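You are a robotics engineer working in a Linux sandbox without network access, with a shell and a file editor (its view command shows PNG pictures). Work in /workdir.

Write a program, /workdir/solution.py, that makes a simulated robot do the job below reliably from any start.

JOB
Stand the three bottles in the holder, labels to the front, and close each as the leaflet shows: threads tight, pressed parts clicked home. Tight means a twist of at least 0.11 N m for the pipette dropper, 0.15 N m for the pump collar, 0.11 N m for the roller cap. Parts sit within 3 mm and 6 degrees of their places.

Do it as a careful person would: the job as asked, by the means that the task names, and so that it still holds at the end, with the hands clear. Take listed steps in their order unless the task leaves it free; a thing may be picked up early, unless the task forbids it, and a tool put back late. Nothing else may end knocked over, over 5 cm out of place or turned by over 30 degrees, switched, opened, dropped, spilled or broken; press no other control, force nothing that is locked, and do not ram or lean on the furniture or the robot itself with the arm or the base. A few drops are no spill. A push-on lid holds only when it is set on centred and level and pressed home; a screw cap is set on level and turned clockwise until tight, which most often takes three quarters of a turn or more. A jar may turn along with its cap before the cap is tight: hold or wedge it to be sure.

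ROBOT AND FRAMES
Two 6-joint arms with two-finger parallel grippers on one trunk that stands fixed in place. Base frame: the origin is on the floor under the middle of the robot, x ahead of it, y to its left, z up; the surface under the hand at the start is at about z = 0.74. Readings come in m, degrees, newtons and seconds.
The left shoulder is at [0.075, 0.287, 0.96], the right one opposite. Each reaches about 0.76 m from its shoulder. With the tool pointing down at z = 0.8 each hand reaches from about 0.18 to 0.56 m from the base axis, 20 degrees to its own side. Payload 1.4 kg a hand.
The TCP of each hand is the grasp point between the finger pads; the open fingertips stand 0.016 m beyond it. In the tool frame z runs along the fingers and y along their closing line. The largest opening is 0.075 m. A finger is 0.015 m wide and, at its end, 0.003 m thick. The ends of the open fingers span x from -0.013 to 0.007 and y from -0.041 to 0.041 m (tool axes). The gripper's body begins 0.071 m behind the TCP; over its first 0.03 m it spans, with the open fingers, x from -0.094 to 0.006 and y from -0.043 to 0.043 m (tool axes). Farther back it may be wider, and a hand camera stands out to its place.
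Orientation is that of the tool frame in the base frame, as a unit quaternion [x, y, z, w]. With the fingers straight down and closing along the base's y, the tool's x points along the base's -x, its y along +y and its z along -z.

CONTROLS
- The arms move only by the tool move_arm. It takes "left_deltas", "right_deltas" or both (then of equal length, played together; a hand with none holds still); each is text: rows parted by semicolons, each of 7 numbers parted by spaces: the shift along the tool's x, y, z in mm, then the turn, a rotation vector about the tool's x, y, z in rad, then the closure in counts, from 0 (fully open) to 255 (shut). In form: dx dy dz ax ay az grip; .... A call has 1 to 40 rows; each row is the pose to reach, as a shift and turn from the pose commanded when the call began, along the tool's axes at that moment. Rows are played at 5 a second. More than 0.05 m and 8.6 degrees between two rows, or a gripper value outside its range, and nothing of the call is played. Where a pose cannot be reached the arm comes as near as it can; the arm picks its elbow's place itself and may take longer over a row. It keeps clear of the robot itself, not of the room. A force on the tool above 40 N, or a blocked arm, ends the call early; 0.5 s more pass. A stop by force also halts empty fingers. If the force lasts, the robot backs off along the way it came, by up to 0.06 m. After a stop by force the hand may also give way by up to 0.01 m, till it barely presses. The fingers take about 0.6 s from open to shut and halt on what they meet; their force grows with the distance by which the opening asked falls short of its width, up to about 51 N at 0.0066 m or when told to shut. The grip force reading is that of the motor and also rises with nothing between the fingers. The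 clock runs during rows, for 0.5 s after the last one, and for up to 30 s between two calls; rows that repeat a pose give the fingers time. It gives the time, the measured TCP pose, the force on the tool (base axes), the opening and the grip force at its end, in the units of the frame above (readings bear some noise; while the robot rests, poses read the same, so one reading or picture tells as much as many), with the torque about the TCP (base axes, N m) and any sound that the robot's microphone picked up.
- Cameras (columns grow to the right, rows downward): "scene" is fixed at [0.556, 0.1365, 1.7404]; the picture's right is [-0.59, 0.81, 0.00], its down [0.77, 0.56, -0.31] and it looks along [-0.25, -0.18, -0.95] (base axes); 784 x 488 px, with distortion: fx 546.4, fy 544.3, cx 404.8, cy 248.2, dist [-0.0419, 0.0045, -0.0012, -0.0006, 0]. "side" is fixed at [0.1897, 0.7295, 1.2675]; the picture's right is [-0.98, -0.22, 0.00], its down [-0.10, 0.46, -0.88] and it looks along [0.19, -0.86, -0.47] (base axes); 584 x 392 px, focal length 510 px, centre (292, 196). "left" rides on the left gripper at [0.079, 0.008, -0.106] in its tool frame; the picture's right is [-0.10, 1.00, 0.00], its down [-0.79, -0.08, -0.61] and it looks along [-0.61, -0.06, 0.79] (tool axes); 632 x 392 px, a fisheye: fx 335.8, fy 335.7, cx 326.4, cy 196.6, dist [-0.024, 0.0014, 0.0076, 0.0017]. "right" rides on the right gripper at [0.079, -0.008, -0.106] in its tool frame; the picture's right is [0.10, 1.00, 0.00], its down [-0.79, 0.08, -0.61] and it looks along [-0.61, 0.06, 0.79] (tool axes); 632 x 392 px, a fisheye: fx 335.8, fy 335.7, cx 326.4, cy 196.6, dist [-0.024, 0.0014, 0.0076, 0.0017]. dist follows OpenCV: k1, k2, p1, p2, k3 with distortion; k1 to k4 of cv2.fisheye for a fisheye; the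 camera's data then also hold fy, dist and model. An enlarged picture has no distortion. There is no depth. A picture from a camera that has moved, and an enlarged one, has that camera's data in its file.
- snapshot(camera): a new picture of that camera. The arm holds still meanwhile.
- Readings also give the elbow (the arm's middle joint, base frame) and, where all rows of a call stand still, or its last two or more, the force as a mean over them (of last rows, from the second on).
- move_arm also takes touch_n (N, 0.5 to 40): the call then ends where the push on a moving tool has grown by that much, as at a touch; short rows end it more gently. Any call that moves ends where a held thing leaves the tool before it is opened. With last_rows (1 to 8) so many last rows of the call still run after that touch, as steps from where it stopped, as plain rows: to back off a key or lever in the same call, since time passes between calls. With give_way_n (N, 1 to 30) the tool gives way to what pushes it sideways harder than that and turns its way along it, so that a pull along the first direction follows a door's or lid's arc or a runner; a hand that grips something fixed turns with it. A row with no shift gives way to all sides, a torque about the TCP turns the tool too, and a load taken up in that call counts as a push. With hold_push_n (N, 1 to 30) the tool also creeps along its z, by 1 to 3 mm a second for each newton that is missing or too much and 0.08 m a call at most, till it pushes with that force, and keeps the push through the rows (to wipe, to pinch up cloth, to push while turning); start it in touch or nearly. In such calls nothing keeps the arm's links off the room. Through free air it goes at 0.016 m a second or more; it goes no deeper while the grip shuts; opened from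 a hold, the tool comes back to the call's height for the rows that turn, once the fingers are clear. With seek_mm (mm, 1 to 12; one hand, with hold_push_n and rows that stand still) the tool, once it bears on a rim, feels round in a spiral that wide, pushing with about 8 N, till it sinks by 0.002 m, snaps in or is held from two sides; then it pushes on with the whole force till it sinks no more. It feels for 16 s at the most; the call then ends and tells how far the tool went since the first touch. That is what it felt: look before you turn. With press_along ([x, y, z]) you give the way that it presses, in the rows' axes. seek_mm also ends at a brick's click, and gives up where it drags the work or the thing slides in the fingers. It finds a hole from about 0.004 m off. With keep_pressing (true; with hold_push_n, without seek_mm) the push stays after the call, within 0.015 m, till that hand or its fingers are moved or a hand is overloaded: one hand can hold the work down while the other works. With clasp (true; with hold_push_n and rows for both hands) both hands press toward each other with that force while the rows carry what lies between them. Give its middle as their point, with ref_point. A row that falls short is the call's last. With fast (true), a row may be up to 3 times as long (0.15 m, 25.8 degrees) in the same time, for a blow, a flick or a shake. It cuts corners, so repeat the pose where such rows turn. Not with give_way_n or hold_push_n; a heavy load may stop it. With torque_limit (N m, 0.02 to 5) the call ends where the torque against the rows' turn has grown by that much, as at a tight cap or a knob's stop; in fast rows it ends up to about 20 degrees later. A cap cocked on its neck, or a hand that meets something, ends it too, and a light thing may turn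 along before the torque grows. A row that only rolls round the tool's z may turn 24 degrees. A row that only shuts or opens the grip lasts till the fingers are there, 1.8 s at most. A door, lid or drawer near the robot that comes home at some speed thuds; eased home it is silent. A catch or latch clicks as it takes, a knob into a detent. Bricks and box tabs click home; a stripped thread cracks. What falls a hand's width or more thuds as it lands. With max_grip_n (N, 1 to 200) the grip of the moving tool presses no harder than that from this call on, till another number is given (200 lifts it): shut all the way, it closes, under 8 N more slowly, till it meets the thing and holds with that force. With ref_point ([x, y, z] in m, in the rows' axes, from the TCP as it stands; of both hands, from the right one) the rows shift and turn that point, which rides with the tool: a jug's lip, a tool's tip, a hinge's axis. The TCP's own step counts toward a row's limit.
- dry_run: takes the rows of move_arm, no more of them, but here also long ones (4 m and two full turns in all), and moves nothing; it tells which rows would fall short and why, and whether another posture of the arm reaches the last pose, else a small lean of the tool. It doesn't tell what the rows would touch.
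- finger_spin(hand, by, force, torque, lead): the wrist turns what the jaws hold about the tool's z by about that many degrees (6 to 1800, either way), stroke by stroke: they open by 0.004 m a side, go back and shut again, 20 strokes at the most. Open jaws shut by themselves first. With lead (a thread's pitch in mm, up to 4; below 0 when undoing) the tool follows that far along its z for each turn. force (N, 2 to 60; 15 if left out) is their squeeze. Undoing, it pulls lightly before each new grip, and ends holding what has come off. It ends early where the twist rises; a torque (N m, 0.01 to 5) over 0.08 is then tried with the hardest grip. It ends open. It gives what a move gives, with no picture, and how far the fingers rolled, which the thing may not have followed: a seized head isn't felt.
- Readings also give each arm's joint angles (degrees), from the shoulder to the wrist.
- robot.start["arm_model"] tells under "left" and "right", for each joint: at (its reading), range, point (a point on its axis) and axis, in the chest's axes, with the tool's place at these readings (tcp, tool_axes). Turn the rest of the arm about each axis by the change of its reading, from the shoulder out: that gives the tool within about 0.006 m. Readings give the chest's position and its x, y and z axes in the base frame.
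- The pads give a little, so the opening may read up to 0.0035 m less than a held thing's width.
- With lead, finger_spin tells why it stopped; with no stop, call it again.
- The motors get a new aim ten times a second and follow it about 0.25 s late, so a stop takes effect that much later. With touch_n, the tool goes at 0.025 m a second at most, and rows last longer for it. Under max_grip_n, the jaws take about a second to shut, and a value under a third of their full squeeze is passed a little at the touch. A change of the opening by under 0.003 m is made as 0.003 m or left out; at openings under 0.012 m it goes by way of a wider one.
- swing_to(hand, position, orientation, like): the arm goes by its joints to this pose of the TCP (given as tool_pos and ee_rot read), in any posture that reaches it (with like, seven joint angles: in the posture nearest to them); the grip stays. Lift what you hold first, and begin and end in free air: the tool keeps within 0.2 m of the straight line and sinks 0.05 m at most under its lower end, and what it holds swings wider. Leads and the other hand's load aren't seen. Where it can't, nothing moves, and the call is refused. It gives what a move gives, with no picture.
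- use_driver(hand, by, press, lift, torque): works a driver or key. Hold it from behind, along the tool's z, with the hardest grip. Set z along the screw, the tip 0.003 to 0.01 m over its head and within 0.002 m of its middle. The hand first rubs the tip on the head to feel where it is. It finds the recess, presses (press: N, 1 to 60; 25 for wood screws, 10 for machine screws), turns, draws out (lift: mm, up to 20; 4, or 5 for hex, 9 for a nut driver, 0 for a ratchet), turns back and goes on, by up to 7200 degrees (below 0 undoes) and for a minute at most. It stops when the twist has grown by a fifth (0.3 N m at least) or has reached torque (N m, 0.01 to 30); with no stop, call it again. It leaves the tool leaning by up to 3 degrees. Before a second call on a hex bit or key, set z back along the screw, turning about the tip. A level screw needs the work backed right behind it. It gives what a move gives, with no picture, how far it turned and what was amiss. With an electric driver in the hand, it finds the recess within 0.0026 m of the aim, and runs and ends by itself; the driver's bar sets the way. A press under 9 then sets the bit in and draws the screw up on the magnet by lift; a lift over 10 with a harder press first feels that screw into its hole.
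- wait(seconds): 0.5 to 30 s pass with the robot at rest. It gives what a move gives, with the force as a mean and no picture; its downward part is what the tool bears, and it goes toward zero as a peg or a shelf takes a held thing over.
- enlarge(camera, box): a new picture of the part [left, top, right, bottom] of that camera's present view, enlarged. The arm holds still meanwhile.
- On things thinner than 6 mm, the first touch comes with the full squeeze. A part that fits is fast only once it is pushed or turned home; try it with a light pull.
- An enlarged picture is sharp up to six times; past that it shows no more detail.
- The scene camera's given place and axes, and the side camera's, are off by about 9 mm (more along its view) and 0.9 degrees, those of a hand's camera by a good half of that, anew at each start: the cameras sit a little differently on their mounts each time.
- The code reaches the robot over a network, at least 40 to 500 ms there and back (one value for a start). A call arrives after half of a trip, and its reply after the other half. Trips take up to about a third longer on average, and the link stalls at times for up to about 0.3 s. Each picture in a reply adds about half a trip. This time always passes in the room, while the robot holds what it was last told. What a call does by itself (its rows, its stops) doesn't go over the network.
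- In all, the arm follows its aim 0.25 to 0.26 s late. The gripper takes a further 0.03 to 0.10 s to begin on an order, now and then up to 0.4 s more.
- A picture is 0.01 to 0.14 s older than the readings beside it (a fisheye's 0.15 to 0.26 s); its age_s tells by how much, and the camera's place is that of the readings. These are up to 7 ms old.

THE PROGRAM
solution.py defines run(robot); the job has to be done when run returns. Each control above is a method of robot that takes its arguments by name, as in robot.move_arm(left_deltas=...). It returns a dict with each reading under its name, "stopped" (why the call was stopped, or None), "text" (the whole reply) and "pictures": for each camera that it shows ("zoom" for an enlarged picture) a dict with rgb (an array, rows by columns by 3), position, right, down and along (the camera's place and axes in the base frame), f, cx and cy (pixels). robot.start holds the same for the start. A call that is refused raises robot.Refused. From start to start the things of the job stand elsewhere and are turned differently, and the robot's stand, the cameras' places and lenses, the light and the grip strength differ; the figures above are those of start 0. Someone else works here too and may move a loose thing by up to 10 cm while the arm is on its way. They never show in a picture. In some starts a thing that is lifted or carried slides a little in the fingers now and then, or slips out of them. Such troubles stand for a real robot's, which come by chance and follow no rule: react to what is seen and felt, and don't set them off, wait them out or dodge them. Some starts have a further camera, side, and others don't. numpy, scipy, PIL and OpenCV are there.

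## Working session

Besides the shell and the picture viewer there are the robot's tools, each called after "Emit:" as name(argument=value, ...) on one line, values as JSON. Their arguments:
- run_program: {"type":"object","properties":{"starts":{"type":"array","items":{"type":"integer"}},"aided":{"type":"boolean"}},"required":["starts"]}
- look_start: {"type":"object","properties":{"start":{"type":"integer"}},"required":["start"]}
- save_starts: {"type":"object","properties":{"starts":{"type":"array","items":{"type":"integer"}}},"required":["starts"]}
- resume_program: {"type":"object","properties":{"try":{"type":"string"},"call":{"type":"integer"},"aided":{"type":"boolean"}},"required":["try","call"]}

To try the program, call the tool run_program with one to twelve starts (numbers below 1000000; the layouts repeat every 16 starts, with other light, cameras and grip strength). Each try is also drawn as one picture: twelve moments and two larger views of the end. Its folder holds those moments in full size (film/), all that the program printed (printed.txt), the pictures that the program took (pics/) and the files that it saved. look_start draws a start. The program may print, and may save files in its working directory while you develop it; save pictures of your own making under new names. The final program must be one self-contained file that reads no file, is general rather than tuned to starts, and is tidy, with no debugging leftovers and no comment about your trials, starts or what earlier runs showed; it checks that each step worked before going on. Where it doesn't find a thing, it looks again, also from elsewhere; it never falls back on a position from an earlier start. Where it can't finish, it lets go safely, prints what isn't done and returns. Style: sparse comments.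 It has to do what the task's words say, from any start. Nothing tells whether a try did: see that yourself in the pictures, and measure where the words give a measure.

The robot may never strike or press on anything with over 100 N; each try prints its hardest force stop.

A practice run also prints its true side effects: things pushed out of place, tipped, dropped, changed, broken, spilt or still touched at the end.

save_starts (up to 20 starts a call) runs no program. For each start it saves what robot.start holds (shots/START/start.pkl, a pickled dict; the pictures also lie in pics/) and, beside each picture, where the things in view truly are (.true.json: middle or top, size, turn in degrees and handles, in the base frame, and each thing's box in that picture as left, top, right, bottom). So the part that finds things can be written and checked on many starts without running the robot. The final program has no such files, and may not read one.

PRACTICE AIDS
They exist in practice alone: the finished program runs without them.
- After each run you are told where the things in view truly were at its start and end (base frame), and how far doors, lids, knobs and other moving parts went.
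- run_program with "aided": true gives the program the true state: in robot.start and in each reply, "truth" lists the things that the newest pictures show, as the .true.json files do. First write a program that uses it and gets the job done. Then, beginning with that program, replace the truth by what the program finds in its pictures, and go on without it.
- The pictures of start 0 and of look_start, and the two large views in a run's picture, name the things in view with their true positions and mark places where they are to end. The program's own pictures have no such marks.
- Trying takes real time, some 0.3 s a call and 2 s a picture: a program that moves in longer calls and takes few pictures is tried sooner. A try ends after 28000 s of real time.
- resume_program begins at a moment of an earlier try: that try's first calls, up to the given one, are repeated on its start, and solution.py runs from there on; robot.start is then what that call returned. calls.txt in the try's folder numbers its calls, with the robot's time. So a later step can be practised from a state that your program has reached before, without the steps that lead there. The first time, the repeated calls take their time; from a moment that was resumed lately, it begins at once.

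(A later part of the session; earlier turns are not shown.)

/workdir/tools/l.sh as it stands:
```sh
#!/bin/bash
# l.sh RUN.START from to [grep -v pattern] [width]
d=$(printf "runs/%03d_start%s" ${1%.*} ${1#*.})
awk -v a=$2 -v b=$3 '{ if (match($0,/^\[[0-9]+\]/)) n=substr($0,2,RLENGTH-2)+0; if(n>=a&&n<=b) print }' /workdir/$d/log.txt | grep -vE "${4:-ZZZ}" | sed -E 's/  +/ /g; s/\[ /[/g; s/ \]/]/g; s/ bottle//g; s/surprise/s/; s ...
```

```bash
cd /workdir; bash tools/l.sh 40.104 99 180 ZZZ 220
```

```text
[99] ===== blue t=169 real 282
[100] LOOK left [512.55 272.73 740.] ['blue']
[101] pic 45 f 545
[101] NOT SEEN holder
[101] NOT SEEN rack
[101] fit white tray sup 0.89 weak 0.69 n 198 s 2.0 [-1.95 6.22 -1.75 0.84 0.02 -0.32]
[101] NOT SEEN grey tray
[101] guesses (0, 90, 108, 72, 126, 54, 28) [('blue', 0.81, [509.0, 337.0], 126), ('blue', 0.81, [511.0, 340.0], 108), ('blue', 0.75, [515.0, 341.0], 90), ('blue', 0.47, [509.0, 339.0], 72)]
[102] pic 46 f 1364
[102] rivals [('blue', 0.43, 126), ('blue', 0.78, 108), ('blue', 0.5, 90), ('blue', 0.44, 72)]
[102] fit blue sup 0.78 weak 0.64 n 254 s 2.0 [1.65 -5.39 -0.43 -2.29 -4.12 4.06]
[102] GLIMPSED blue [515.2 339.45 766.36] [-0.06 0.97 -0.24] <blue b [512 333 737 790] y-177 t103>
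[103] LOOK left [515.2 339.45 740.] ['blue']
[104] pic 47 f 536
[104] NOT SEEN holder
[104] NOT SEEN rack
[104] fit white tray sup 0.89 weak 0.78 n 171 s 2.0 [1.12 4.89 -1.52 0.47 -0.24 0.23]
[104] NOT SEEN grey tray
[104] guesses (0, 90, 108, 72, 126, 54, 28) [('blue', 0.79, [512.0, 340.0], 90), ('blue', 0.79, [509.0, 337.0], 108), ('blue', 0.79, [508.0, 334.0], 126), ('blue', 0.44, [507.0, 336.0], 72), ('blue', 0.43, [503.0, 340.0]
[105] pic 48 f 1464
[105] rivals [('blue', 0.77, 90), ('blue', 0.77, 108), ('blue', 0.63, 126), ('blue', 0.36, 72), ('blue', 0.32, 28), ('blue', 0.42, 54)]
[105] fit blue sup 0.77 weak 0.62 n 274 s 1.8 [-9.44 1.74 0.53 3.78 11.68 6.91]
[105] FOUND blue [512.46 340.06 759.81] [-0.07 0.98 -0.21] <blue b [512 333 737 790] y-177 t103>
[105] PLAN direct blue 6.028 here 0.784 there 1.426
[105] PLAN blue 6.028 left h 52 lean 28 spin 180 bank 0 via None
[107] pic 49 f 512
[107] NOT SEEN blue sup 0.43 weak 0.08 n 204 s 3.9 [-3.06 6.47 0.66 0.45 -0.68 0.29]
[107] TROUBLE the blue isn't where it should be
[111] ===== blue t=212 real 359
[112] LOOK left [512.46 340.06 740.] ['blue']
[113] pic 50 f 541
[113] NOT SEEN holder
[113] NOT SEEN rack
[113] fit white tray sup 0.84 weak 0.70 n 136 s 1.1 [-0.99 3.67 -0.5 0.43 -0.04 -0.18]
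[113] NOT SEEN grey tray
[113] guesses (0, 90, 108, 72, 126, 54, 28) [('blue', 0.63, [512.0, 342.0], 90), ('blue', 0.63, [506.0, 345.0], 126), ('blue', 0.61, [506.0, 343.0], 72), ('blue', 0.6, [508.0, 342.0], 108), ('blue', 0.47, [507.0, 340.0],
[114] pic 51 f 1476
[114] rivals [('blue', 0.54, 90), ('blue', 0.82, 126), ('blue', 0.4, 72), ('blue', 0.82, 108), ('blue', 0.46, 72)]
[114] fit blue sup 0.82 weak 0.71 n 282 s 3.7 [22.52 -8.94 0.89 -7.53 -22.54 1.57]
[114] GLIMPSED blue [509.23 338.31 764.96] [-0.05 0.97 -0.23] <blue b [512 333 737 790] y-177 t103>
[115] LOOK left [509.23 338.31 740.] ['blue']
[116] pic 52 f 538
[116] NOT SEEN holder
[116] NOT SEEN rack
[116] fit white tray sup 0.89 weak 0.78 n 171 s 1.5 [-1.62 3.92 -0.99 0.44 0.06 -0.27]
[116] NOT SEEN grey tray
[116] guesses (0, 90, 108, 72, 126, 54, 28) [('blue', 0.76, [520.0, 342.0], 90), ('blue', 0.76, [510.0, 337.0], 108), ('blue', 0.75, [514.0, 340.0], 90), ('blue', 0.74, [508.0, 337.0], 72), ('blue', 0.72, [508.0, 334.0],
[117] pic 53 f 1521
[117] rivals [('blue', 0.07, 90), ('blue', 0.78, 108), ('blue', 0.76, 90), ('blue', 0.37, 72), ('blue', 0.0, 126), ('blue', 0.44, 54), ('blue', 0.37, 28), ('blue', 0.34, 126)]
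[117] fit blue sup 0.78 weak 0.64 n 283 s 1.5 [7.71 -4.07 4.48 -3.14 -6.11 6.01]
[117] FOUND blue [512.08 340.19 760.58] [-0.07 0.98 -0.2] <blue b [512 333 737 790] y-177 t103>
[117] PLAN direct blue 18.444 here 4.662 there 1.426
[117] PLAN blue 13.089 left h 14 lean 8 spin 180 bank 0 via (array([438.3 , 248.68, 744.01]), 80)
[119] pic 54 f 458
[119] fit blue SLIP sup 0.61 weak 0.22 n 181 s 1.3 [-4.41 3.42 2.68 0.92 1.24 -1.65]
[119] hover [1.08 -2.84 -6.03] opening 59.000 play 12.500
[119] close in [14.32 -0.7 31.26] 34.278 seen
[121] settle [1, 3, 4] [-0.18 0.54 -0.07 0.11 0.15 -0.01]
[122] pic 55 f 576
[122] fit blue sup 0.52 weak 0.09 n 312 s 3.0 [-1.65 1.56 -0.16 -0.18 -1.09 0.15]
[122] close in [-0.75 0.4 -6.01] -5.874 seen
[123] settle [1, 3, 4] [-0.14 0.14 0.02 -0.15 0.03 -0.02]
[123] close in [0.46 -0.05 -1.41] -1.160 
[124] pic 56 f 579
[124] fit blue sup 0.53 weak 0.11 n 306 s 1.3 [0.39 0.54 -0.85 0.1 -0.04 0.05]
[124] close in [-0.33 -0.59 -0.97] -1.020 seen
[125] gripped 34.600 from 60.800 rows 7 force 32.300
[126] gripped 34.600 from 34.600 rows 3 force 32.000
[128] pic 57 f 583
[128] fit blue sup 0.59 weak 0.23 n 309 s 2.2 [-0.01 0.2 -0. -0.34 0.89 4.09]
[128] ===== held blue t=276 real 451
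[130] pic 58 f 584
[130] fit blue sup 0.74 weak 0.57 n 310 s 0.8 [0. -0.03 -0.04 0.12 0.14 -0.56]
[132] put down 0.388 [-0.3 -0.9 0.6] <blue b [417 244 744 778] y-96 t90>
[135] pic 59 f 534
[135] fit blue sup 0.75 weak 0.41 n 234 s 0.9 [0.08 0.95 0.11 -0.01 -0.4 -1.71]
[135] left blue [452.14 246.6 761.69] [-123.57 4.24 123.82] <blue b [417 244 744 778] y-96 t90>
[135] ===== blue t=289 real 466
[135] PLAN direct blue 16.368 here 4.156 there 1.461
[135] PLAN blue 12.511 left h 14 lean 8 spin 180 bank 0 via (array([438.28, 248.67, 744.01]), 0)
[137] pic 60 f 462
[137] fit blue sup 0.71 weak 0.28 n 201 s 2.2 [0.79 -1.15 -0.41 -0.07 0.01 -0.84]
[137] hover [-0.79 2.6 -0.38] opening 59.000 play 12.500
[137] close in [3.61 -1.93 36.05] 36.189 seen
[139] settle [1, 3, 4] [-0.02 0.03 0.03 -0.19 0.16 0.01]
[140] pic 61 f 588
[140] fit blue sup 0.71 weak 0.58 n 309 s 2.0 [-0.55 1.14 -0.11 0.33 0.03 0.66]
[140] close in [0.33 -1.42 -0.89] -0.830 seen
[141] gripped 33.800 from 59.700 rows 7 force 32.700
[143] pic 62 f 586
[143] fit blue sup 0.67 weak 0.55 n 309 s 1.9 [-0.23 -0.77 0.34 -1.11 0.16 -1.29]
[143] ===== held blue t=312 real 498
[145] pic 63 f 583
[145] fit blue sup 0.69 weak 0.51 n 309 s 1.0 [0. 0.08 0.2 0.05 -0.3 0.61]
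[147] put down 0.883 [-2.4 0.5 2.4] <blue b [420 245 744 779] y-96 t91>
[150] pic 64 f 527
[150] fit blue sup 0.73 weak 0.53 n 237 s 1.1 [-0.06 0. 0.23 0.02 -1.44 0.18]
[150] left blue [454.76 247.7 762.28] [-123.35 6.22 125.65] <blue b [420 245 744 778] y-95 t90>
[150] ===== blue t=323 real 513
[150] PLAN direct blue 15.022 here 4.136 there 1.464
[150] PLAN blue 12.448 left h 14 lean 8 spin 180 bank 0 via (array([417.53, 251.32, 745.08]), 350)
[152] pic 65 f 462
[152] fit blue sup 0.73 weak 0.52 n 200 s 1.6 [0.92 0.89 0.17 0.06 -0.16 0.13]
[152] hover [-0.57 1.87 -1.43] opening 59.000 play 12.500
[152] close in [3.37 -2.01 35.22] 35.381 seen
[154] settle [1, 3, 4] [0.1 0.33 -0.02 -0.12 0.01 0.]
[155] pic 66 f 586
[155] fit blue sup 0.72 weak 0.46 n 310 s 0.6 [-0. -0.03 -0.16 0.1 0.1 0.04]
[155] close in [-0.87 -0.68 -1.98] -2.060 seen
[156] gripped 33.800 from 58.500 rows 6 force 32.900
[158] pic 67 f 586
[158] fit blue sup 0.67 weak 0.56 n 309 s 1.3 [-0.12 -0.6 -0.2 -0.98 1.09 -0.91]
[158] ===== held blue t=346 real 548
[160] pic 68 f 588
[160] fit blue sup 0.70 weak 0.53 n 310 s 1.5 [0.04 0.18 0.26 0.14 -0.44 0.85]
[162] put down 0.915 [-3.5 0.6 2.4] <blue b [398 253 744 779] y-105 t91>
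[165] pic 69 f 529
[165] fit blue sup 0.76 weak 0.58 n 234 s 0.8 [0.06 0.19 -0.02 -0.08 -0.25 -1.84]
[165] left blue [431.29 248.62 762.16] [-118.42 13.86 118.09] <blue b [398 253 744 778] y-105 t90>
[165] ===== blue t=357 real 565
[165] PLAN direct blue 17.044 here 4.150 there 1.461
[165] PLAN blue 12.506 left h 14 lean 8 spin 180 bank 0 via (array([438.39, 248.57, 744.01]), 10)
[167] pic 70 f 466
[167] fit blue SLIP sup 0.77 weak 0.59 n 200 s 0.6 [1.35 -1.65 -0.61 -0.3 0.17 0.19]
[167] hover [-3.06 -0.46 0.54] opening 59.000 play 12.500
[167] close in [1.87 1.43 36.91] 36.836 seen
[169] settle [1, 3, 4] [-0.17 0.08 0.11 -0.09 0.09 0.01]
[170] pic 71 f 591
[170] fit blue sup 0.71 weak 0.59 n 310 s 1.8 [-0.62 1.22 -0.92 0.49 0.04 0.39]
[170] close in [-1.71 -0.21 -1.24] -1.467 seen
[171] gripped 33.800 from 58.900 rows 6 force 33.400
[173] pic 72 f 595
[173] fit blue sup 0.70 weak 0.59 n 313 s 1.0 [-0.14 -0.15 0.51 -0.3 -0.48 0.05]
[173] ===== held blue t=380 real 600
[175] pic 73 f 589
[175] fit blue sup 0.67 weak 0.51 n 310 s 0.6 [-0.11 -0.09 -0.03 -0.06 0.12 -0.18]
[177] put down 1.034 [0.8 -0.2 1.7] <blue b [418 244 744 779] y-95 t90>
[180] pic 74 f 529
[180] fit blue sup 0.71 weak 0.51 n 241 s 1.4 [-0.42 1.02 0.55 0.18 -1.3 0.18]
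[180] left blue [452.67 247.22 762.58] [-123.25 6.24 125.62] <blue b [418 244 744 778] y-95 t90>
[180] ===== blue t=392 real 615
[180] PLAN direct blue 14.925 here 4.130 there 1.465
[180] PLAN blue 12.436 left h 14 lean 8 spin 180 bank 0 via (array([415.44, 250.89, 745.4]), 350)
```

```bash
cd /workdir; cat src/g_plan.py src/k_job.py
```

```text
# ---------------------------------------------------------------- planning

SPINS = np.arange(36) * 10 * DEG
LEANS = np.array([-36, -30, -24, -17, -9, 0, 8, 15, 22, 28, 34, 40, 46]) * DEG
# With more lean than this, the gripper's body meets the table before a lying part does.
FLATTEST = 34 * DEG
BANKS = np.array([0, -16, 16, -30, 30]) * DEG

# The hand as boxes (x from, x to, y from, y to, z from, z to), with y to either side; a finger's y counts from its pad.
FINGER_BOXES = np.array([[-9, 6, 0, 3.5, 11, TIP], [-14, 6, 0, 4.5, 6, 11], [-23, 6, 0, 6.5, -4, 6],
                         [-32, 6, 0, 9, -14, -4], [-48, 7, 0, 16, -30, -14], [-70, 8, 0, 26, -55, -30]], float)
BODY_BOXES = np.array([[-100, 12, 0, 62, -135, -52], [-92, 4, 0, 48, -240, -135],
                       [60, 112, 0, 30, -142, -90], [0, 70, 0, 22, -150, -105]], float)
CORNERS = np.array([[x, y, z] for x in (0, 1) for y in (2, 3) for z in (4, 5)])


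def hand_boxes(opening):
    return np.vstack([FINGER_BOXES + np.array([0, 0, 1, 1, 0, 0]) * opening / 2, BODY_BOXES])


def hand_corners(T, opening):
    corners = hand_boxes(opening)[:, CORNERS]
    return apply(T, np.concatenate([corners, corners * [1, -1, 1]], 1))


class Room:
    """What a hand has to keep clear of: the things, the table, and the leaflet that leans back behind the things."""

    def __init__(self, things, without=()):
        resting = [t for t in things if t.known and not isinstance(t.parent.parent, Joints)]
        self.points = np.vstack([t.points() for t in resting if t not in without] + [np.zeros((1, 3))])
        self.tree = cKDTree(self.points)
        self.backs = np.array([[*t.centre()[:2], apply(t.pose(), t.hull)[:, 0].max()] for t in resting] + [[0, 0, 0]])
        self.least_back = min([back for t, back in zip(resting, self.backs[:, 2]) if t.name in FIXTURES] + [700])
        corners = [apply(t.pose(), t.hull)[:, :2] for t in resting if t.name in FIXTURES] or [np.eye(3, 2)]
        self.fence = cv2.convexHull(np.vstack(corners).astype(np.float32))

    def within(self, point):
        """How far a point lies inside the piece of table that holder and trays span; beyond it other things may stand."""
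        return cv2.pointPolygonTest(self.fence, (float(point[0]), float(point[1])), True)

    def leaflet_gap(self, P):
        near = np.linalg.norm(self.backs[:, :2] - P[0, :2], axis=1) < 150
        foot = self.backs[near, 2].max(initial=self.least_back) + 25
        return (foot + 0.36 * (P[:, 2] - TABLE) - P[:, 0]).min()

    def blinds(self, arm, T):
        """Whether something would stand between the hand's camera and its fingers."""
        line = np.linspace(arm.mount[:3, 3], [0, 0, TIP - 6], 22)[:-3]
        return self.tree.query(apply(T, line))[0].min() < 5

    def clearance(self, T, opening):
        """The least gap round the hand, and the height of its body over the table."""
        boxes, corners = hand_boxes(opening), hand_corners(T, opening)
        P = apply(inv(T), self.points[self.points[:, 2] > corners[..., 2].min() - 9])
        P[:, 1] = np.abs(P[:, 1])
        P = P[(P[:, 1] < 72) & (np.abs(P[:, 0] - 6) < 116) & (P[:, 2] < 26), None]
        outside = np.maximum(boxes[:, ::2] - P, P - boxes[:, 1::2])
        gaps = np.linalg.norm(np.maximum(outside, 0), axis=2) + np.minimum(outside.max(2), 0)
        tips, body = corners[:4, :, 2].min() - TABLE, corners[4:, :, 2].min() - TABLE
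        return min(gaps.min(initial=20), tips + 2, body - 9, self.leaflet_gap(corners.reshape(-1, 3))), body


class Grasp:
    """An arm's hold on a part, with the hand's spin about the upright, its lean and its bank."""

    def __init__(self, arm, part, hold, spin, lean, bank=0.0):
        self.arm, self.part, self.hold, self.spin, self.lean, self.bank = arm, part, hold, spin, lean, bank

    def tool(self, turn=0.0):
        return self.hold.tool(self.part.pose(), self.spin + turn, self.lean, self.bank)

    def pad(self):
        return self.hold.pad(self.part.pose())

    def width(self):
        """A square bottle is wider when it is taken with a bank."""
        return self.hold.width + 22 * abs(self.bank) * (self.part.name in BOTTLES)


def trunk_gap(T):
    """How far the gripper's housing stays from the stand that carries the shoulders."""
    x, y, z = hand_corners(T, 0)[len(FINGER_BOXES):].reshape(-1, 3).T
    return np.sqrt((x - 44) ** 2 + np.maximum(np.abs(y) - 403, 0) ** 2 + np.maximum(z - 815, 0) ** 2).min() - 130


def strain(arm, T):
    """What it costs the arm to take a pose; without end if it can't."""
    q = arm.solve(T)
    room = -1 if q is None else arm.chain.room(q) / DEG
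    gap = trunk_gap(T) if room >= 0.5 and T[0, 3] < 420 else np.inf
    if room < 0.5 or gap < 0:
        return np.inf
    near_end = 0.1 * max(0, 13 - room) + 6 * max(0, 3.5 - room) + 0.01 * max(0, 25 - gap) ** 2
    stretch = np.interp(q[2] / DEG, [-62, -44, -30], [3.5, 0.5, 0])
    return near_end + stretch + 0.25 * q[5] ** 2 + 0.3 * q[4] ** 2


def posture_cost(arm, room, T, opening, lift):
    cost = strain(arm, T)
    if np.isfinite(cost):
        cost = max(cost, strain(arm, raised(T, lift)))
    if np.isfinite(cost):
        gap, body = room.clearance(T, opening)
        cost += np.inf if gap < -3 else 0.06 * max(0, 9 - gap) ** 2 + 8 * max(0, 1.5 - gap)
        cost += 0.0008 * max(0, 60 - body) ** 2
    return cost


def lean_cost(lean):
    return ((lean - 12 * DEG) / (17 * DEG)) ** 2


def spin_costs(arm, room, T, hold, lean, lift, spins=SPINS):
    return np.array([posture_cost(arm, room, hold.tool(T, spin, lean), hold.opening, lift) for spin in spins])


def seating_costs(arm, room, seat, hold, in_hand, turns):
    """What it costs to bring a part to its seat at each turn about its axis, and at what height it is let go.
    Held from the side, it may go in part way only."""
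    highest = max(seat.rest, seat.entry - np.clip(0.6 * seat.entry, 4, 26))
    rises = np.linspace(seat.rest, highest, 2 + int((highest - seat.rest) / 15)) if hold.side else np.zeros(1)
    costs = np.array([[posture_cost(arm, room, seat.pose(rise, turn) @ inv(in_hand), hold.opening, seat.clear + 22 - rise)
                       + 0.08 * rise for turn in turns] for rise in rises])
    return costs.min(0), rises[costs.argmin(0)]


def seat_turns(seat, hold):
    return SPINS if not seat.keyed else SPINS[::9] if hold.side else SPINS[:1]


def lift_for(part):
    return 14 + (max(0, part.parent.top() - part.bottom()) if isinstance(part.parent, Thing) else 0)


def rested(part, hold, spot, turn=0.0):
    """The part's pose when it is put down level, the way up that it is held, with its hold over the spot."""
    heading = bearing(part.pose()[:3, 2 if hold.side else 0]) + turn
    T = pose(R=rot_z(heading) @ rot([0, hold.side * np.pi / 2, 0]))
    return shifted(T, spot - [*hold.pad(T)[:2], apply(T, part.hull)[:, 2].min()])


def tipped(T, grasp):
    """A lying pose, tipped by as much as the grasp's lean is too great for the table."""
    excess = max(0, grasp.lean - FLATTEST) * grasp.hold.side
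    return T @ turned(np.eye(4), [0, excess * np.cos(grasp.spin), 0], grasp.hold.height * UP)


def free_turns(room, part, hold, spot):
    return np.array([room.tree.query(apply(rested(part, hold, spot, a), part.skin[::5]))[0].min() > 9 for a in SPINS])


def taking_cost(room, grasp):
    """What it costs to take a part so. A lying part is taken with a bank where that is much easier."""
    arm, hold, part = grasp.arm, grasp.hold, grasp.part
    options = []
    for bank in BANKS if hold.side else BANKS[:1]:
        grasp.bank = bank
        openings = grasp.width() + np.array([13, 1][:1 + hold.side])
        cost = max(posture_cost(arm, room, grasp.tool(), opening, lift_for(part)) for opening in openings) + 16 * abs(bank)
        options.append((cost + 5 * (np.isfinite(cost) and room.blinds(arm, grasp.tool())), bank))
    cost, grasp.bank = min(options)
    failed = [g for g in part.setbacks if g.hold is hold]
    return cost + sum(10 * hold.side + 2.5 * (g.arm is arm and abs(g.lean - grasp.lean) < 0.1) for g in failed)


def standing_costs(arm, room, hold, in_hand, spots):
    """The least cost of standing a bottle on its foot from a side hold, and its pose there. It may be let go
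    a little short of upright, and rocks the rest of the way."""
    best = np.inf, None
    spots = [spot for spot in spots if np.linalg.norm((room.points - spot)[:, :2], axis=1).min() > 30]
    for tilt in (0, 9 * DEG) if in_hand[2, 2] < -0.3 else ():
        leaning = pose(14 * tilt * UP, rot(tilt * unit(np.cross(UP, in_hand[2, :3]))))
        for T in (pose(spot, rot_z(turn)) @ leaning for spot in spots for turn in SPINS):
            tool = T @ inv(in_hand)
            cost = posture_cost(arm, room, tool, hold.opening, 25) + 9 * tilt
            if cost < best[0]:
                cost += np.clip(-room.within(apply(tool, [0, 0, -130])) / 15, 0, 6)
                best = min(best, (cost, T), key=lambda option: option[0])
    return best


def plan_carry(cell, part, without=(), aside=False):
    """The cost, the grasp to take a part with, and where to put it down if it doesn't go straight to its seat."""
    room, seat, spots = cell.room(part, *without), cell.seats[part.name], cell.spots(part, not aside)
    T = part.pose() if stands(part.pose()) else unrolled(part.pose())
    ways = [(arm, hold, lean) for arm in cell.arms for hold in part.holds() for lean in LEANS if hold.side or lean > -0.2]
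    here, there = np.full((2, len(ways), len(SPINS)), np.inf)
    fallen, grasps, stood = part.name in BOTTLES and not stands(T), {}, {}
    for i, (arm, hold, lean) in enumerate(ways):
        for s in np.arange(len(SPINS))[hold.spins]:
            grasps[i, s] = Grasp(arm, part, hold, SPINS[s], lean)
            here[i, s] = taking_cost(room, grasps[i, s])
            in_hand = inv(hold.tool(T, SPINS[s], lean)) @ T
            if fallen:
                there[i, s], stood[i, s] = standing_costs(arm, room, hold, in_hand, spots[not aside:])
            elif not (seat.base.home or seat.base is cell.holder):
                there[i, s] = 0
            elif s == 0 or hold.side or seat.keyed:
                there[i, s] = seating_costs(arm, room, seat, hold, in_hand, seat_turns(seat, hold))[0].min()
            else:
                there[i, s] = there[i, 0]
        for costs in (here, there):
            costs[i] += (hold.cost + lean_cost(lean) * (0.3 if hold.side else 1)) / 2
    direct = here + there + (np.inf if aside and not fallen else 0)
    best = direct.min(), direct.argmin(), None
    dbg('PLAN direct', part.name, best[0], 'here', here.min(), 'there', there.min())  #D
    relay = best[0] > 4 + here.min() + there.min() and (part.name != "pump" or not stands(T))
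    there[[hold.side and lean > FLATTEST for _, hold, lean in ways]] = np.inf
    for spot in spots if relay else ():
        free = {hold: free_turns(room, part, hold, spot) for hold in part.holds()}
        middle = np.full(here.shape, np.inf)
        for i, (arm, hold, lean) in enumerate(ways):
            if free[hold].any() and np.isfinite(min(here[i].min(), there[i].min())):
                down = min(lean, FLATTEST) if hold.side else lean
                middle[i] = spin_costs(arm, room, rested(part, hold, spot), hold, down, 14) + lean_cost(lean) / 2
        allowed = np.array([np.where(free[hold], 0, np.inf) for _, hold, _ in ways])
        for k in range(len(SPINS)):
            first, second = (ends + np.roll(middle, -k, 1) for ends in (here + allowed[:, k, None], there))
            cost = first.min() + second.min() + 4 + 3 * (not cell.in_tray(spot))
            if cost < best[0]:
                best = cost, first.argmin(), (spot, SPINS[k])
    cost, (way, s), via = best[0], divmod(best[1], len(SPINS)), best[2]
    arm, hold, lean = ways[way]  #D
    dbg('PLAN', part.name, cost, arm.side, 'h', hold.height, 'lean', round(lean / DEG), 'spin', round(SPINS[s] / DEG), 'bank', round(grasps[way, s].bank / DEG), 'via', via and (via[0], round(via[1] / DEG)))  #D
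    grasp = grasps[way, s]
    return cost, grasp, tipped(rested(part, grasp.hold, *via), grasp) if via else stood.get((way, s))


def plan_leg(cell, part):
    """The next carry on a part's way to its seat. That may be to set aside a neighbour that is in the way."""
    cost, *leg = plan_carry(cell, part)
    mine = cKDTree(part.points())
    for other in cell.things.values():
        gap = mine.query(other.points())[0].min() if other.loose() and other is not part else np.inf
        leans_on = gap < 3.5 and not stands(other.pose()) and other.centre()[2] > part.centre()[2]
        if leans_on or (gap < 20 and cost > 14 and plan_carry(cell, part, [other])[0] < cost - 10):
            price, *aside = plan_carry(cell, other, aside=True)
            if price < cost + 25 * leans_on:
                return aside
    if not np.isfinite(cost):
        raise Stuck("no arm can take the %s to its place" % part.name)
    return leg


def plan_strokes(cell, part, most):
    """A grasp from above, and the sweep that turns the part farthest from there at little strain, up to most."""
    room, hold, best = cell.room(part), HOLDS[part.name][0], (np.inf,)
    for arm in cell.arms:
        for lean in LEANS[LEANS >= 0]:
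            costs = np.full(len(SPINS), np.inf)
            costs[hold.spins] = spin_costs(arm, room, part.pose(), hold, lean, 30, SPINS[hold.spins])
            for n in range(4, 1 + round(most / SPINS[1])) if most else [0]:
                cost = np.max([np.roll(costs, k) for k in range(n + 1)], 0) + lean_cost(lean) + 40 / (n + 1)
                if cost.min() < best[0]:
                    best = cost.min(), Grasp(arm, part, hold, SPINS[cost.argmin()], lean), n * SPINS[1]
    if len(best) == 1:
        raise Failed("no arm can fasten the %s" % part.name)
    dbg('STROKES', part.name, best[0], best[1].arm.side, np.array([best[1].lean, best[1].spin, best[2]]) / DEG)  #D
    return best[1:]
# ---------------------------------------------------------------- the job

def advance(cell, part):
    """Does the next step that the part needs."""
    seat = cell.seats[part.name]
    look_for_missed(cell)
    if part.name in CLOSURES and not part.known and part.last_seen is None:
        uncover(cell, part)
    for thing in (cell.holder, seat.base, part):
        find(cell, thing)
    if stands(part.pose()):
        find_label(cell, part)
    part.fastened &= part.parent is seat.base
    if part.name in SCREWED and seat.has(part):
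        screw(cell, part, seat)
    elif not is_home(cell, part):
        grasp, spot = plan_leg(cell, part)
        pick(cell, grasp)
        MARK('held ' + grasp.part.name)  #D
        if spot is not None:
            return put_down(cell, grasp.arm, spot)
        set_in(cell, grasp.arm, seat)
        if part.name in PRESSED and not grasp.hold.side:
            press(cell, grasp.arm, seat)
        leave_in(cell, grasp.arm, seat)
    if part.name in BOTTLES and seat.has(part):
        if len(part.faces) == 1:
            part.forget_label()
        find_label(cell, part)
    part.home = is_home(cell, part)
    if part.home:
        seat.assume_height(part, 0, 0.2)


def uncover(cell, part):
    """A part that hasn't shown yet may be under one that lies on its side; that one is set aside."""
    for other in cell.known():
        if other.loose() and not stands(other.pose()):
            part.last_seen = np.r_[other.centre()[:2], TABLE]
            cost, grasp, spot = plan_carry(cell, other, aside=True)
            if np.isfinite(cost):
                pick(cell, grasp)
                return put_down(cell, grasp.arm, spot)


def is_home(cell, part):
    seat = cell.seats[part.name]
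    if part.name in PRESSED:
        return part.known and part.fastened and part.parent is seat.base
    return part.known and seat.has(part) and seat.offset(part)[2] < 3 and (part.fastened or part.name not in SCREWED)


def recover(cell):
    """After a step that failed: puts down what a hand still holds, opens it and draws it up."""
    cell.call("wait", seconds=0.5)
    for arm in cell.arms:
        part = arm.held
        if part and arm.grasp.hold.width - 6 < arm.width < arm.grasp.width() + 4:
            seat = cell.seats[part.name]
            if norm(seat.offset(part)[:2]) < 4 and seat.offset(part)[2] < max(seat.caught, seat.entry - 2):
                leave_in(cell, arm, seat)
            elif not (part.name == "pump" and stands(part.pose()) and hang_in_rack(cell, arm)):
                put_down(cell, arm, safe_spot(cell, arm), anyhow=True)
        elif part:
            arm.grasp = None
            part.lose()
        if arm.opening < arm.width + 1:
            let_go(arm, min(WIDEST, max(arm.width + 13, 30)))
        arm.follow(arm.steps(arm.q, cell.lifted(arm, arm.q, TABLE + 140), 12))


def hang_in_rack(cell, arm):
    """The pump can't stand on its tube."""
    seat = Seat(cell.things["rack"], ON_RACK["pump"][0][:3, 3], *CLOSURES["pump"][2:])
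    with suppress(Failed):
        set_in(cell, arm, seat)
        leave_in(cell, arm, seat)
    return not arm.held


def safe_spot(cell, arm):
    part, hold = arm.held, arm.grasp.hold
    room, options = cell.room(part), []
    for spot in cell.spots(part, False) + [np.r_[part.centre()[:2] - [90, 0], TABLE]]:
        for turn in SPINS[free_turns(room, part, hold, spot)][::2]:
            T = rested(part, hold, spot, turn)
            options.append((posture_cost(arm, room, T @ inv(part.local), hold.opening, 25), T))
    if not options:
        raise Failed("there is no room to put the %s down" % part.name)
    return min(options, key=lambda option: option[0])[1]


def attempt(cell, step, *arguments):
    """Runs a step; if it fails, gets the hands free and returns the trouble."""
    try:
        step(cell, *arguments)
    except Failed as trouble:
        dbg('TROUBLE', trouble)  #D
        for _ in range(3):
            with suppress(Failed):
                recover(cell)
                break
        return trouble


def comes_after(name):
    """The parts that have to be home before this one goes on."""
    if name in BOTTLES:
        return []
    bottle, order = CLOSURES[name][0], list(CLOSURES)
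    return [bottle] + [other for other in order[:order.index(name)] if CLOSURES[other][0] == bottle]


def work(cell, patience, troubles):
    """Keeps doing the next step of the first part that isn't home and can go on. One that is stuck waits a step."""
    stuck = []
    while True:
        ready = [name for name in patience if patience[name] > 0 and not cell.things[name].home
                 and all(cell.things[other].home for other in comes_after(name))]
        if not ready:
            return
        name = min(ready, key=stuck.count)
        MARK(name)  #D
        trouble = attempt(cell, advance, cell.things[name])
        patience[name] -= np.inf if isinstance(trouble, Lost) else 2 if trouble else 1
        stuck = stuck + [name] * isinstance(trouble, Stuck) if trouble else []
        if trouble:
            troubles[name] = trouble


def inspect(cell):
    """Looks once more at the bottles and what tops them, from a second side where the first leaves a doubt."""
    tops = {bottle: cell.things[name] for name, (bottle, *_) in CLOSURES.items() if cell.things[name].home}
    unsure = list(tops.values())
    for turn, arm in ((turn, arm) for turn in (0, 0.8, -0.8) for arm in cell.arms):
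        if unsure and lookout(cell, arm, raised(cell.holder.pose(), 70)[:3, 3], turn, 260, 28 * DEG):
            cell.look(arm, cell.holder.place(), 260, cell.holder)
            unsure = [part for part in unsure if not (
                all(cell.look(arm, part.centre(), part.span + 60, part.parent, part)) and is_home(cell, part))]
    for part in unsure:
        part.lose()


def run(robot):
    cell = Cell(robot)
    patience, troubles = dict.fromkeys([*BOTTLES, *CLOSURES], 18), {}
    attempt(cell, survey)
    work(cell, patience, troubles)
    attempt(cell, inspect)
    work(cell, patience, troubles)
    for arm in cell.arms:
        attempt(cell, Cell.park, arm)
    for name in patience:
        if not cell.things[name].home:
            print("Not done: the %s (%s)." % (name, troubles.get(name, "it didn't get home")))
```

```bash
cd /workdir; cat src/j_hands.py; grep -n setbacks src/*.py
```

```text
# ---------------------------------------------------------------- handling

def check(cell, arm, part, span=1.0, *others):
    """Looks at a part that has to be there."""
    if not cell.look(arm, part.centre(), span * part.span, *others, part)[-1]:
        if part is not arm.held:
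            part.lose()
        raise Failed("the %s isn't where it should be" % part.name)


def close_in(cell, grasp, slack=2.3):
    """Brings the open fingers round the part."""
    arm, part, hold = grasp.arm, grasp.part, grasp.hold
    seen = True
    for attempt in range(14):
        pad, leeway = apply(inv(grasp.tool()), grasp.pad()), 1 + 0.07 * attempt
        miss = apply(inv(arm.tool.pose()), grasp.pad()) - pad
        level = abs((apply(arm.tool.pose(), pad) - grasp.pad())[2]) < hold.play * leeway
        dbg(' close in', miss, (apply(arm.tool.pose(), pad) - grasp.pad())[2], 'seen' * bool(seen))  #D
        there = level and np.abs(miss[:2]).max() < slack * leeway
        if there and seen:
            return
        if not there:
            if norm(miss) > 8:
                arm.follow(arm.line(grasp.tool(), 10))
                if (arm.tool.place() - grasp.tool()[:3, 3])[2] > 9 + 3 * (attempt == 0):
                    raise Failed("the fingers come down on something beside the %s" % part.name)
            arm.settle(arm.nudged(pad, grasp.pad(), WRIST_AND_SHOULDER), WRIST if level else WRIST_AND_SHOULDER)
        seen = there or norm(miss) > 8
        if seen:
            check(cell, arm, part)
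    raise Failed("the fingers don't get round the %s" % grasp.part.name)


def grip(grasp):
    arm, hold = grasp.arm, grasp.hold
    aim = arm.aim_for(arm.q)
    for _ in range(3):
        before, rows = arm.width, 2 + max(1, int((arm.width - hold.width) / 5))
        arm.play([aim] * rows, [0] * rows, max_grip_n=hold.squeeze)
        dbg(' gripped', arm.width, 'from', before, 'rows', rows, 'force', arm.squeeze)  #D
        if arm.width < hold.width + 0.5 or arm.width > before - 1:
            break
    if not hold.width - 4.5 < arm.width < grasp.width() + 2.5:
        raise Failed("the fingers missed the %s" % grasp.part.name)


def let_go(arm, opening):
    arm.play([arm.aim_for(arm.q)] * 3, [arm.opening, opening, opening])


def roomy(room, T, opening):
    """The tool's pose, shifted level by as little as gives the hand some room."""
    poses = [shifted(T, [x, y, 0]) for x in range(-12, 13, 6) for y in range(-12, 13, 6)]
    return max(poses, key=lambda P: min(9, room.clearance(P, opening)[0]) - 0.1 * norm(P - T))


def reach_for(cell, grasp):
    """Takes the hand over the part, as wide open as there is room for, and goes down once it is in line."""
    arm, part, room = grasp.arm, grasp.part, cell.room(grasp.part)
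    play, opening = max((min(room.clearance(grasp.tool(), grasp.width() + extra)[0] + 2, extra / 2),
                         grasp.width() + extra) for extra in (9, 13, 19, 25))

    def hover():
        return cell.lifted(arm, arm.reach(grasp.tool()), part.top() + 14)

    cell.make_way(arm)
    cell.travel(arm, arm.reach(roomy(room, arm.tool_at(hover()), opening)), opening)
    for attempt in range(5):
        check(cell, arm, part, 1.5, *[part.parent] * (part.parent is cell.seats[part.name].base))
        goal = arm.tool_at(hover())[:3, 3]
        miss = norm((arm.tool.place() - goal)[:2])
        dbg(' hover', arm.tool.place() - goal, 'opening', opening, 'play', play)  #D
        if miss < max(1.5, play - 3) + attempt / 2:
            break
        if miss > 4:
            arm.follow(arm.steps(arm.q, hover(), 8))
        if play < 8 or miss <= 4:
            arm.settle(arm.nudged(np.zeros(3), goal, WRIST_AND_SHOULDER), WRIST)
    close_in(cell, grasp)


def take_hold(cell, grasp):
    arm, part, height = grasp.arm, grasp.part, grasp.hold.height + 3 * (not grasp.hold.side)
    part.setbacks.append(grasp)
    reach_for(cell, grasp)
    grip(grasp)
    part.setbacks.pop()
    part.attach(arm.tool)
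    arm.grasp = grasp
    if grasp.hold.side:
        part.rename_axes((bearing(np.cos(grasp.spin) * part.local[1, :3]) - np.pi / 2) * UP)
        part.forget_label()
    part.loosen(about(np.eye(4), [0, 0, height], doubt(1.0, 0.5, 2 + 1.5 * grasp.hold.side, 2)))
    _, H, _ = cell.belief.relative(arm.tool, part)
    across = (part.local[:3, :3] @ adjoint(pose([0, 0, -height]))[:3] @ H)[1:2]
    cell.belief.assume(across, -apply(part.local, [0, 0, height])[1:2], [0.3])


def pick(cell, grasp):
    arm, part, lift = grasp.arm, grasp.part, lift_for(grasp.part)
    take_hold(cell, grasp)
    arm.follow(arm.line(raised(arm.tool.pose(), lift), 10))
    check(cell, arm, part)


def carry_to(cell, arm, T):
    """Takes the held part to a pose and tells whether it is seen there; it may slide on the way."""
    part = arm.held
    cell.travel(arm, arm.reach(T @ inv(part.local)))
    part.loosen(cell.slide(arm, 4) / 60)
    return cell.look(arm, part.centre(), part.span, part)[0]


def landing(arm, seat):
    """Where the held part would meet its base if only the shoulder moved, seen from the mouth."""
    lip = apply(arm.held.local, [0, 0, seat.lip])
    way = apply(arm.tool_at(arm.nudged(lip, seat.mouth(), [1])) - arm.tool_at(arm.q), lip)
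    return apply(arm.tool.pose(), lip) + way - seat.mouth()


def come_over(cell, arm, seat, turn):
    """Brings the held part squarely over what stands up from its base."""
    part = arm.held
    for _ in range(3):
        T = seat.pose(seat.clear + 10, turn)
        arm.follow(arm.line(T @ inv(part.local), 8))
        arm.settle(arm.nudged(part.local[:3, 3], T[:3, 3], WRIST_AND_SHOULDER), WRIST)
        if look_at_mouth(cell, arm, seat) and norm(seat.offset(part)[:2]) < 2.5:
            break
    dbg(' come over', seat.offset(part))  #D


def line_up(cell, arm, seat, turn, aim):
    """Holds the part over its seat so that the shoulder alone can swing it in, to a point beside the mouth's middle."""
    part, joints = arm.held, ALL_BUT_ENDS if arm.grasp.hold.side else WRIST
    reach = norm((part.place() - arm.chain.base)[:2])
    gap, per_mm = max(14, seat.clear - seat.entry + 8), SHOULDER_ONLY / reach
    if part.name == "cover" and reach < 375:
        # So near the shoulder the arc is too flat to get past the button, so it begins round that.
        gap = 11
        if seat.offset(part)[2] > seat.clear - 6:
            come_over(cell, arm, seat, turn)
    blind, square = 0, False
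    for attempt in range(6):
        if not square:
            arm.follow(arm.line(arm.tool_at(arm.reach(seat.pose(seat.entry, turn) @ inv(part.local)) - gap * per_mm), 8))
        lacking = seat.entry + gap - seat.offset(part)[2]
        if lacking > 7 and joints == WRIST:
            arm.follow(arm.steps(arm.q, arm.q - (lacking + 3) * per_mm, 5))
        q = arm.nudged(apply(part.local, [0, 0, seat.lip]), seat.mouth() + aim, sorted({1, *joints}))
        arm.settle(q - gap * per_mm, joints)
        blind = 0 if look_at_mouth(cell, arm, seat) else blind + 1
        dbg(' line up', landing(arm, seat)[:2], 'aim', aim[:2], 'gap', seat.offset(part)[2] - seat.entry, 'tilt', rotvec(inv(seat.pose(0, turn)) @ part.pose()) / DEG, TRUTH(part.name), TRUTH(seat.base.name))  #D
        if blind > 1 or (attempt and seat.offset(part)[2] < seat.entry - 2):
            raise Failed("the %s can't be lined up over its seat" % part.name)
        askew, leeway = rotvec(inv(seat.pose(0, turn)) @ part.pose()), 1 + 0.35 * attempt
        square = norm(askew[:2]) < 4.5 * DEG * leeway and abs(askew[2]) * seat.keyed < 1.4 * DEG * leeway
        if square and not blind and norm(landing(arm, seat) - aim) < seat.play * leeway:
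            break


def look_at_mouth(cell, arm, seat):
    part = arm.held
    below = [seat.base] + [thing for thing in cell.known() if thing.parent is seat.base and seat.base is not cell.holder]
    *bases, seen = cell.look(arm, (seat.mouth() + part.centre()) / 2, 1.3 * part.span, *below, part)
    return seen and any(bases)


def swing_in(arm, seat, depth):
    """Lowers the part by the shoulder while friction holds the other joints."""
    held = arm.aim_for(arm.q)
    lip = apply(arm.held.local, [0, 0, seat.lip])
    fall = arm.nudged(lip, seat.mouth() - depth * UP, [1])[1] - arm.q[1]
    ramp = np.linspace(LEAD[1], LEAD[1] + 0.2 * DEG + fall, 4 + int(abs(fall) / (0.8 * DEG)))
    arm.play([held + SHOULDER_ONLY * x for x in (*ramp, ramp[-1])])
    dbg(' swung in', seat.offset(arm.held), 'entry', seat.entry, arm.force, 'lag', (arm.aim - arm.q) / DEG)  #D


def rub(arm):
    """Rocks the wrist all ways while the part bears lightly on a bevel, so that it slides off it into the mouth."""
    middle = arm.aim_for(arm.q, 2) + SHOULDER_ONLY * LEAD[1]
    sizes = [3.0, 4.0, *np.linspace(4.5, 2, 9), 0, 0]
    arm.play([middle + size * FRICTION * [0, 0, 0, np.cos(2.6 * i), np.sin(2.6 * i), 0] for i, size in enumerate(sizes)],
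             fast=True)
    arm.joints.forget(1.0, np.array([0, 1, 1, 0, 0, 1]))


def likeliest_mouth(misses):
    """Where the mouth is, from where it is seen, given the places at which the part came down on the rim."""
    grid = np.array([[x, y, 0] for x in np.linspace(-3, 3, 31) for y in np.linspace(-3, 3, 31)])
    chance = np.exp(-0.5 * (grid ** 2).sum(1) / 0.9 ** 2)
    for miss in misses:
        chance *= 1 - 0.85 * np.exp(-0.5 * ((grid - miss)[:, :2] ** 2).sum(1) / 0.7 ** 2)
    return grid[chance.argmax()]


def choose_turn(cell, arm, seat, last=None):
    """The best turn of the held part about its axis at the seat, and the height at which it is let go."""
    turns = seat_turns(seat, arm.grasp.hold)
    costs, rises = seating_costs(arm, cell.room(arm.held), seat, arm.grasp.hold, arm.held.local, turns)
    if last:
        costs += 2 * np.abs(wrap(turns - last[0]))
    dbg(' turn', turns[costs.argmin()] / DEG, 'cost', costs.min(), 'rise', rises[costs.argmin()])  #D
    if not (last or np.isfinite(costs.min())):
        raise Failed("the %s can't go to its seat the way it is held" % arm.held.name)
    return (turns[costs.argmin()], rises[costs.argmin()]) if np.isfinite(costs.min()) else last


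def set_in(cell, arm, seat):
    """Gets the held part into its seat. Where it lands on the rim, that tells how far off it is."""
    part, way = arm.held, choose_turn(cell, arm, seat)
    if not carry_to(cell, arm, seat.pose(seat.clear + 22, way[0])):
        raise Failed("the %s isn't seen in the fingers" % part.name)
    if not cell.look(arm, seat.mouth(), 170, cell.holder, *[seat.base] * (seat.base is not cell.holder))[-1]:
        seat.base.lose()
        raise Failed("the %s isn't where it was" % seat.base.name)
    MARK('over ' + part.name)  #D
    cell.clicked, misses, swerve, blocked = False, [], np.zeros(3), 0
    while len(misses) + 4 * blocked < 8:
        turn, rise = way = choose_turn(cell, arm, seat, way)
        line_up(cell, arm, seat, turn, likeliest_mouth(misses) - swerve)
        expected = landing(arm, seat)
        swing_in(arm, seat, min(max(7, seat.entry - seat.caught + 4), seat.entry - rise + 1))
        if seat.offset(part)[2] > seat.caught - 1 and not cell.clicked:
            rub(arm)
            dbg(' rubbed', seat.offset(part))  #D
        look_at_mouth(cell, arm, seat)
        dbg(' seen', seat.offset(part), TRUTH(part.name), TRUTH(seat.base.name))  #D
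        if cell.clicked or (seat.offset(part)[2] < seat.caught and norm(seat.offset(part)[:2]) < 7):
            return sink(arm, seat, turn, max(rise, seat.rest))
        if seat.offset(part)[2] > seat.entry + 4:
            blocked += 1
            continue
        if seat.offset(part)[2] > seat.caught:
            seat.assume_height(part, seat.entry - 0.3, 0.6)
        landed = seat.pose()[:3, :3] @ (seat.offset(part) * [1, 1, 0])
        swerve += 0.5 * bool(misses) * (np.clip(landed - expected, -2, 2) - swerve)
        misses.append(landed)
        dbg(' resting', landed[:2], 'expected', expected[:2], 'size %.2f%%' % (100 * part.size.share))  #D
    if part.name in TWO_WAY and arm.grasp.hold.side:
        part.rename_axes([np.pi, 0, 0], part.middle)
    raise Failed("the %s doesn't go in" % part.name)


def sink(arm, seat, turn, rise):
    """Lowers the part along the seat's axis, a stretch at a time, until it is near a height."""
    part = arm.held
    while seat.offset(part)[2] > rise + 12:
        before = seat.offset(part)[2]
        arm.follow(arm.line(seat.pose(max(rise + 3, before - 20), turn) @ inv(part.local), 5))
        if seat.offset(part)[2] > before - 5:
            rub(arm)
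        dbg(' sink', seat.offset(part), arm.force)  #D
        if seat.offset(part)[2] > before - 3:
            raise Failed("the %s sticks on its way in" % part.name)
    bear_down(arm, seat.offset(part)[2] - rise, 3.5 * (rise <= seat.rest), 2)
    if rise <= seat.rest and seat.offset(part)[2] > rise + 2.5:
        rub(arm)
    dbg(' down', seat.offset(part), arm.force, TRUTH(part.name), TRUTH(seat.base.name))  #D


def bear_down(arm, way, force, rows):
    """Goes straight down by some way and then pushes."""
    path = arm.line(raised(arm.tool.pose(), -max(way, 0.1)), 5)
    goal = path[-1]
    aims = arm.led(path) if way > 4 or not force else []
    arm.play(aims + [arm.aim_for(goal, force)] * rows)
    return goal


def press(cell, arm, seat):
    """Gives the held part short pushes, each firmer than the last, until there is a click."""
    goal = bear_down(arm, seat.offset(arm.held)[2], 8, 2)
    with suppress(Failed):
        for force in (18, 25, 31, 37, 42, 47, 51):
            if cell.clicked:
                break
            arm.play([arm.aim_for(goal, f) for f in (14, force, force, 12, 6)], fast=True)
            dbg(' press', force, arm.force, arm.tool.place() - arm.tool_at(goal)[:3, 3], cell.clicked)  #D
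        arm.play([arm.aim_for(goal)] * 2)
    if seat.offset(arm.held)[2] > seat.entry:
        raise Failed("the %s came out again" % arm.held.name)


def release(cell, arm, parent):
    grasp, part = arm.grasp, arm.held
    part.attach(parent)
    arm.grasp = None
    let_go(arm, grasp.hold.opening)
    return part


def withdraw(cell, arm, part):
    arm.follow(arm.steps(arm.q, cell.lifted(arm, arm.q, part.top() + 10), 10))
    if in_sight(arm, part):
        check(cell, arm, part, 1.3, *[part.parent] * isinstance(part.parent, Thing))
    dbg(' left', part.name, part.local[:3, 3], rotvec(part.local) / DEG, TRUTH(part.name))  #D


def in_sight(arm, part):
    x, y, z = apply(inv(arm.camera.pose()), part.centre())
    return abs(y) < 0.62 * z and abs(x) < 1.2 * z


def leave_in(cell, arm, seat):
    side = arm.grasp.hold.side
    part = release(cell, arm, seat.base)
    part.fastened = cell.clicked and part.name in PRESSED
    if side:
        part.put(seat.base, seat.local @ pose([0, 0, seat.rest], rot_z(bearing(part.local[:3, 0]))), doubt(0.7, 2.5, 1.5, 2))
    part.loosen(doubt(0.5, 1.0, 1.0, 1.0))
    withdraw(cell, arm, part)


def put_down(cell, arm, T, anyhow=False):
    """Puts the held part down at a pose on a tray or the table."""
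    part = arm.held
    carry_to(cell, arm, raised(T, 25))
    floor = TRAY_FLOOR if cell.in_tray(T[:3, 3]) else TABLE
    T = raised(T, floor - apply(T, part.hull)[:, 2].min())
    arm.follow(arm.line(raised(T, 6) @ inv(part.local), 8))
    bear_down(arm, part.place()[2] - T[2, 3] + 1, 3, 3)
    dbg(' put down', part.bottom() - floor, arm.force, TRUTH(part.name))  #D
    if part.bottom() > floor + 9 and not anyhow:
        raise Failed("something keeps the %s from going down" % part.name)
    release(cell, arm, cell.belief.room)
    if stands(T):
        part.local = pose([*part.place()[:2], part.bottom()], rot_z(bearing(part.local[:3, 0])))
    part.loosen(cell.slip(part) / 4)
    withdraw(cell, arm, part)


def turn_by(arm, part, angle):
    """Turns the gripped closure clockwise along its thread with a light push, and reads the twist that this takes."""
    start, axis = arm.tool.pose(), part.place()
    angles = np.linspace(0, angle, int(abs(angle) / (13 * DEG)) + 2)[1:]
    path = [arm.reach(raised(turned(start, -a * UP, axis), -a * THREAD)) for a in angles]
    aims = arm.led(path, 3)
    arm.play(aims + aims[-1:], fast=True)
    dbg('  turn %.0f' % (rotvec(arm.tool.pose() @ inv(start))[2] / DEG), 'dz %.1f' % (arm.tool.place()[2] - start[2, 3]), arm.force, arm.torque, arm.width, TRUTH(part.name))  #D
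    return arm.torque[2]


def stroke(arm, part, sweep, far, twists):
    """Turns the closure until it is well past tight or the sweep is used up, in small steps once the twist rises."""
    done, tight = 0.0, SCREWED[part.name]
    while done < sweep - DEG and not part.fastened:
        rising = len(twists) > 1 and twists[-1] - min(twists) > 0.09
        angle = 8 * DEG if rising else min(sweep - done, sweep if far else sweep / (int(sweep / (55 * DEG)) + 1))
        twists.append(turn_by(arm, part, angle))
        done += angle
        excess = np.array(twists[-8:]) - min(twists) - tight
        part.fastened = excess[-1] > 0.1 or (excess > 0).sum() >= 4
    return done


def screw(cell, part, seat):
    """Screws a closure down stroke by stroke. The grip is so light that it slips before the thread can strip."""
    grasp, sweep = plan_strokes(cell, part, np.pi)
    arm, twists, bias = grasp.arm, [WRIST_FRICTION], np.zeros(6)
    reach_for(cell, grasp)
    if not seat.has(part):
        raise Failed("the %s isn't on its thread" % part.name)
    for _ in range(int(7 * np.pi / sweep)):
        grip(grasp)
        done = stroke(arm, part, sweep, seat.offset(part)[2] > 1.3 + sweep * THREAD, twists)
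        let_go(arm, grasp.hold.opening)
        part.local = raised(part.local, -min(done * THREAD, max(0, seat.offset(part)[2])))
        part.loosen(doubt(0.3, 0.7, 0.7, 0))
        if part.fastened:
            break
        path = [arm.reach(grasp.tool(-a)) for a in np.linspace(done, 0, int(done / (20 * DEG)) + 2)[1:]]
        arm.play([aim + bias for aim in arm.led(path + path[-1:] * 2)], fast=True)
        bias -= 0.7 * (arm.q - path[-1])
        check(cell, arm, part, 1.3, part.parent)
        dbg(' height', seat.offset(part), TRUTH(part.name))  #D
        close_in(cell, grasp, 4.0)
    withdraw(cell, arm, part)
src/e_things.py:104:        self.name, self.setbacks = name, []
src/g_plan.py:163:    failed = [g for g in part.setbacks if g.hold is hold]
src/j_hands.py:85:    part.setbacks.append(grasp)
src/j_hands.py:88:    part.setbacks.pop()
```

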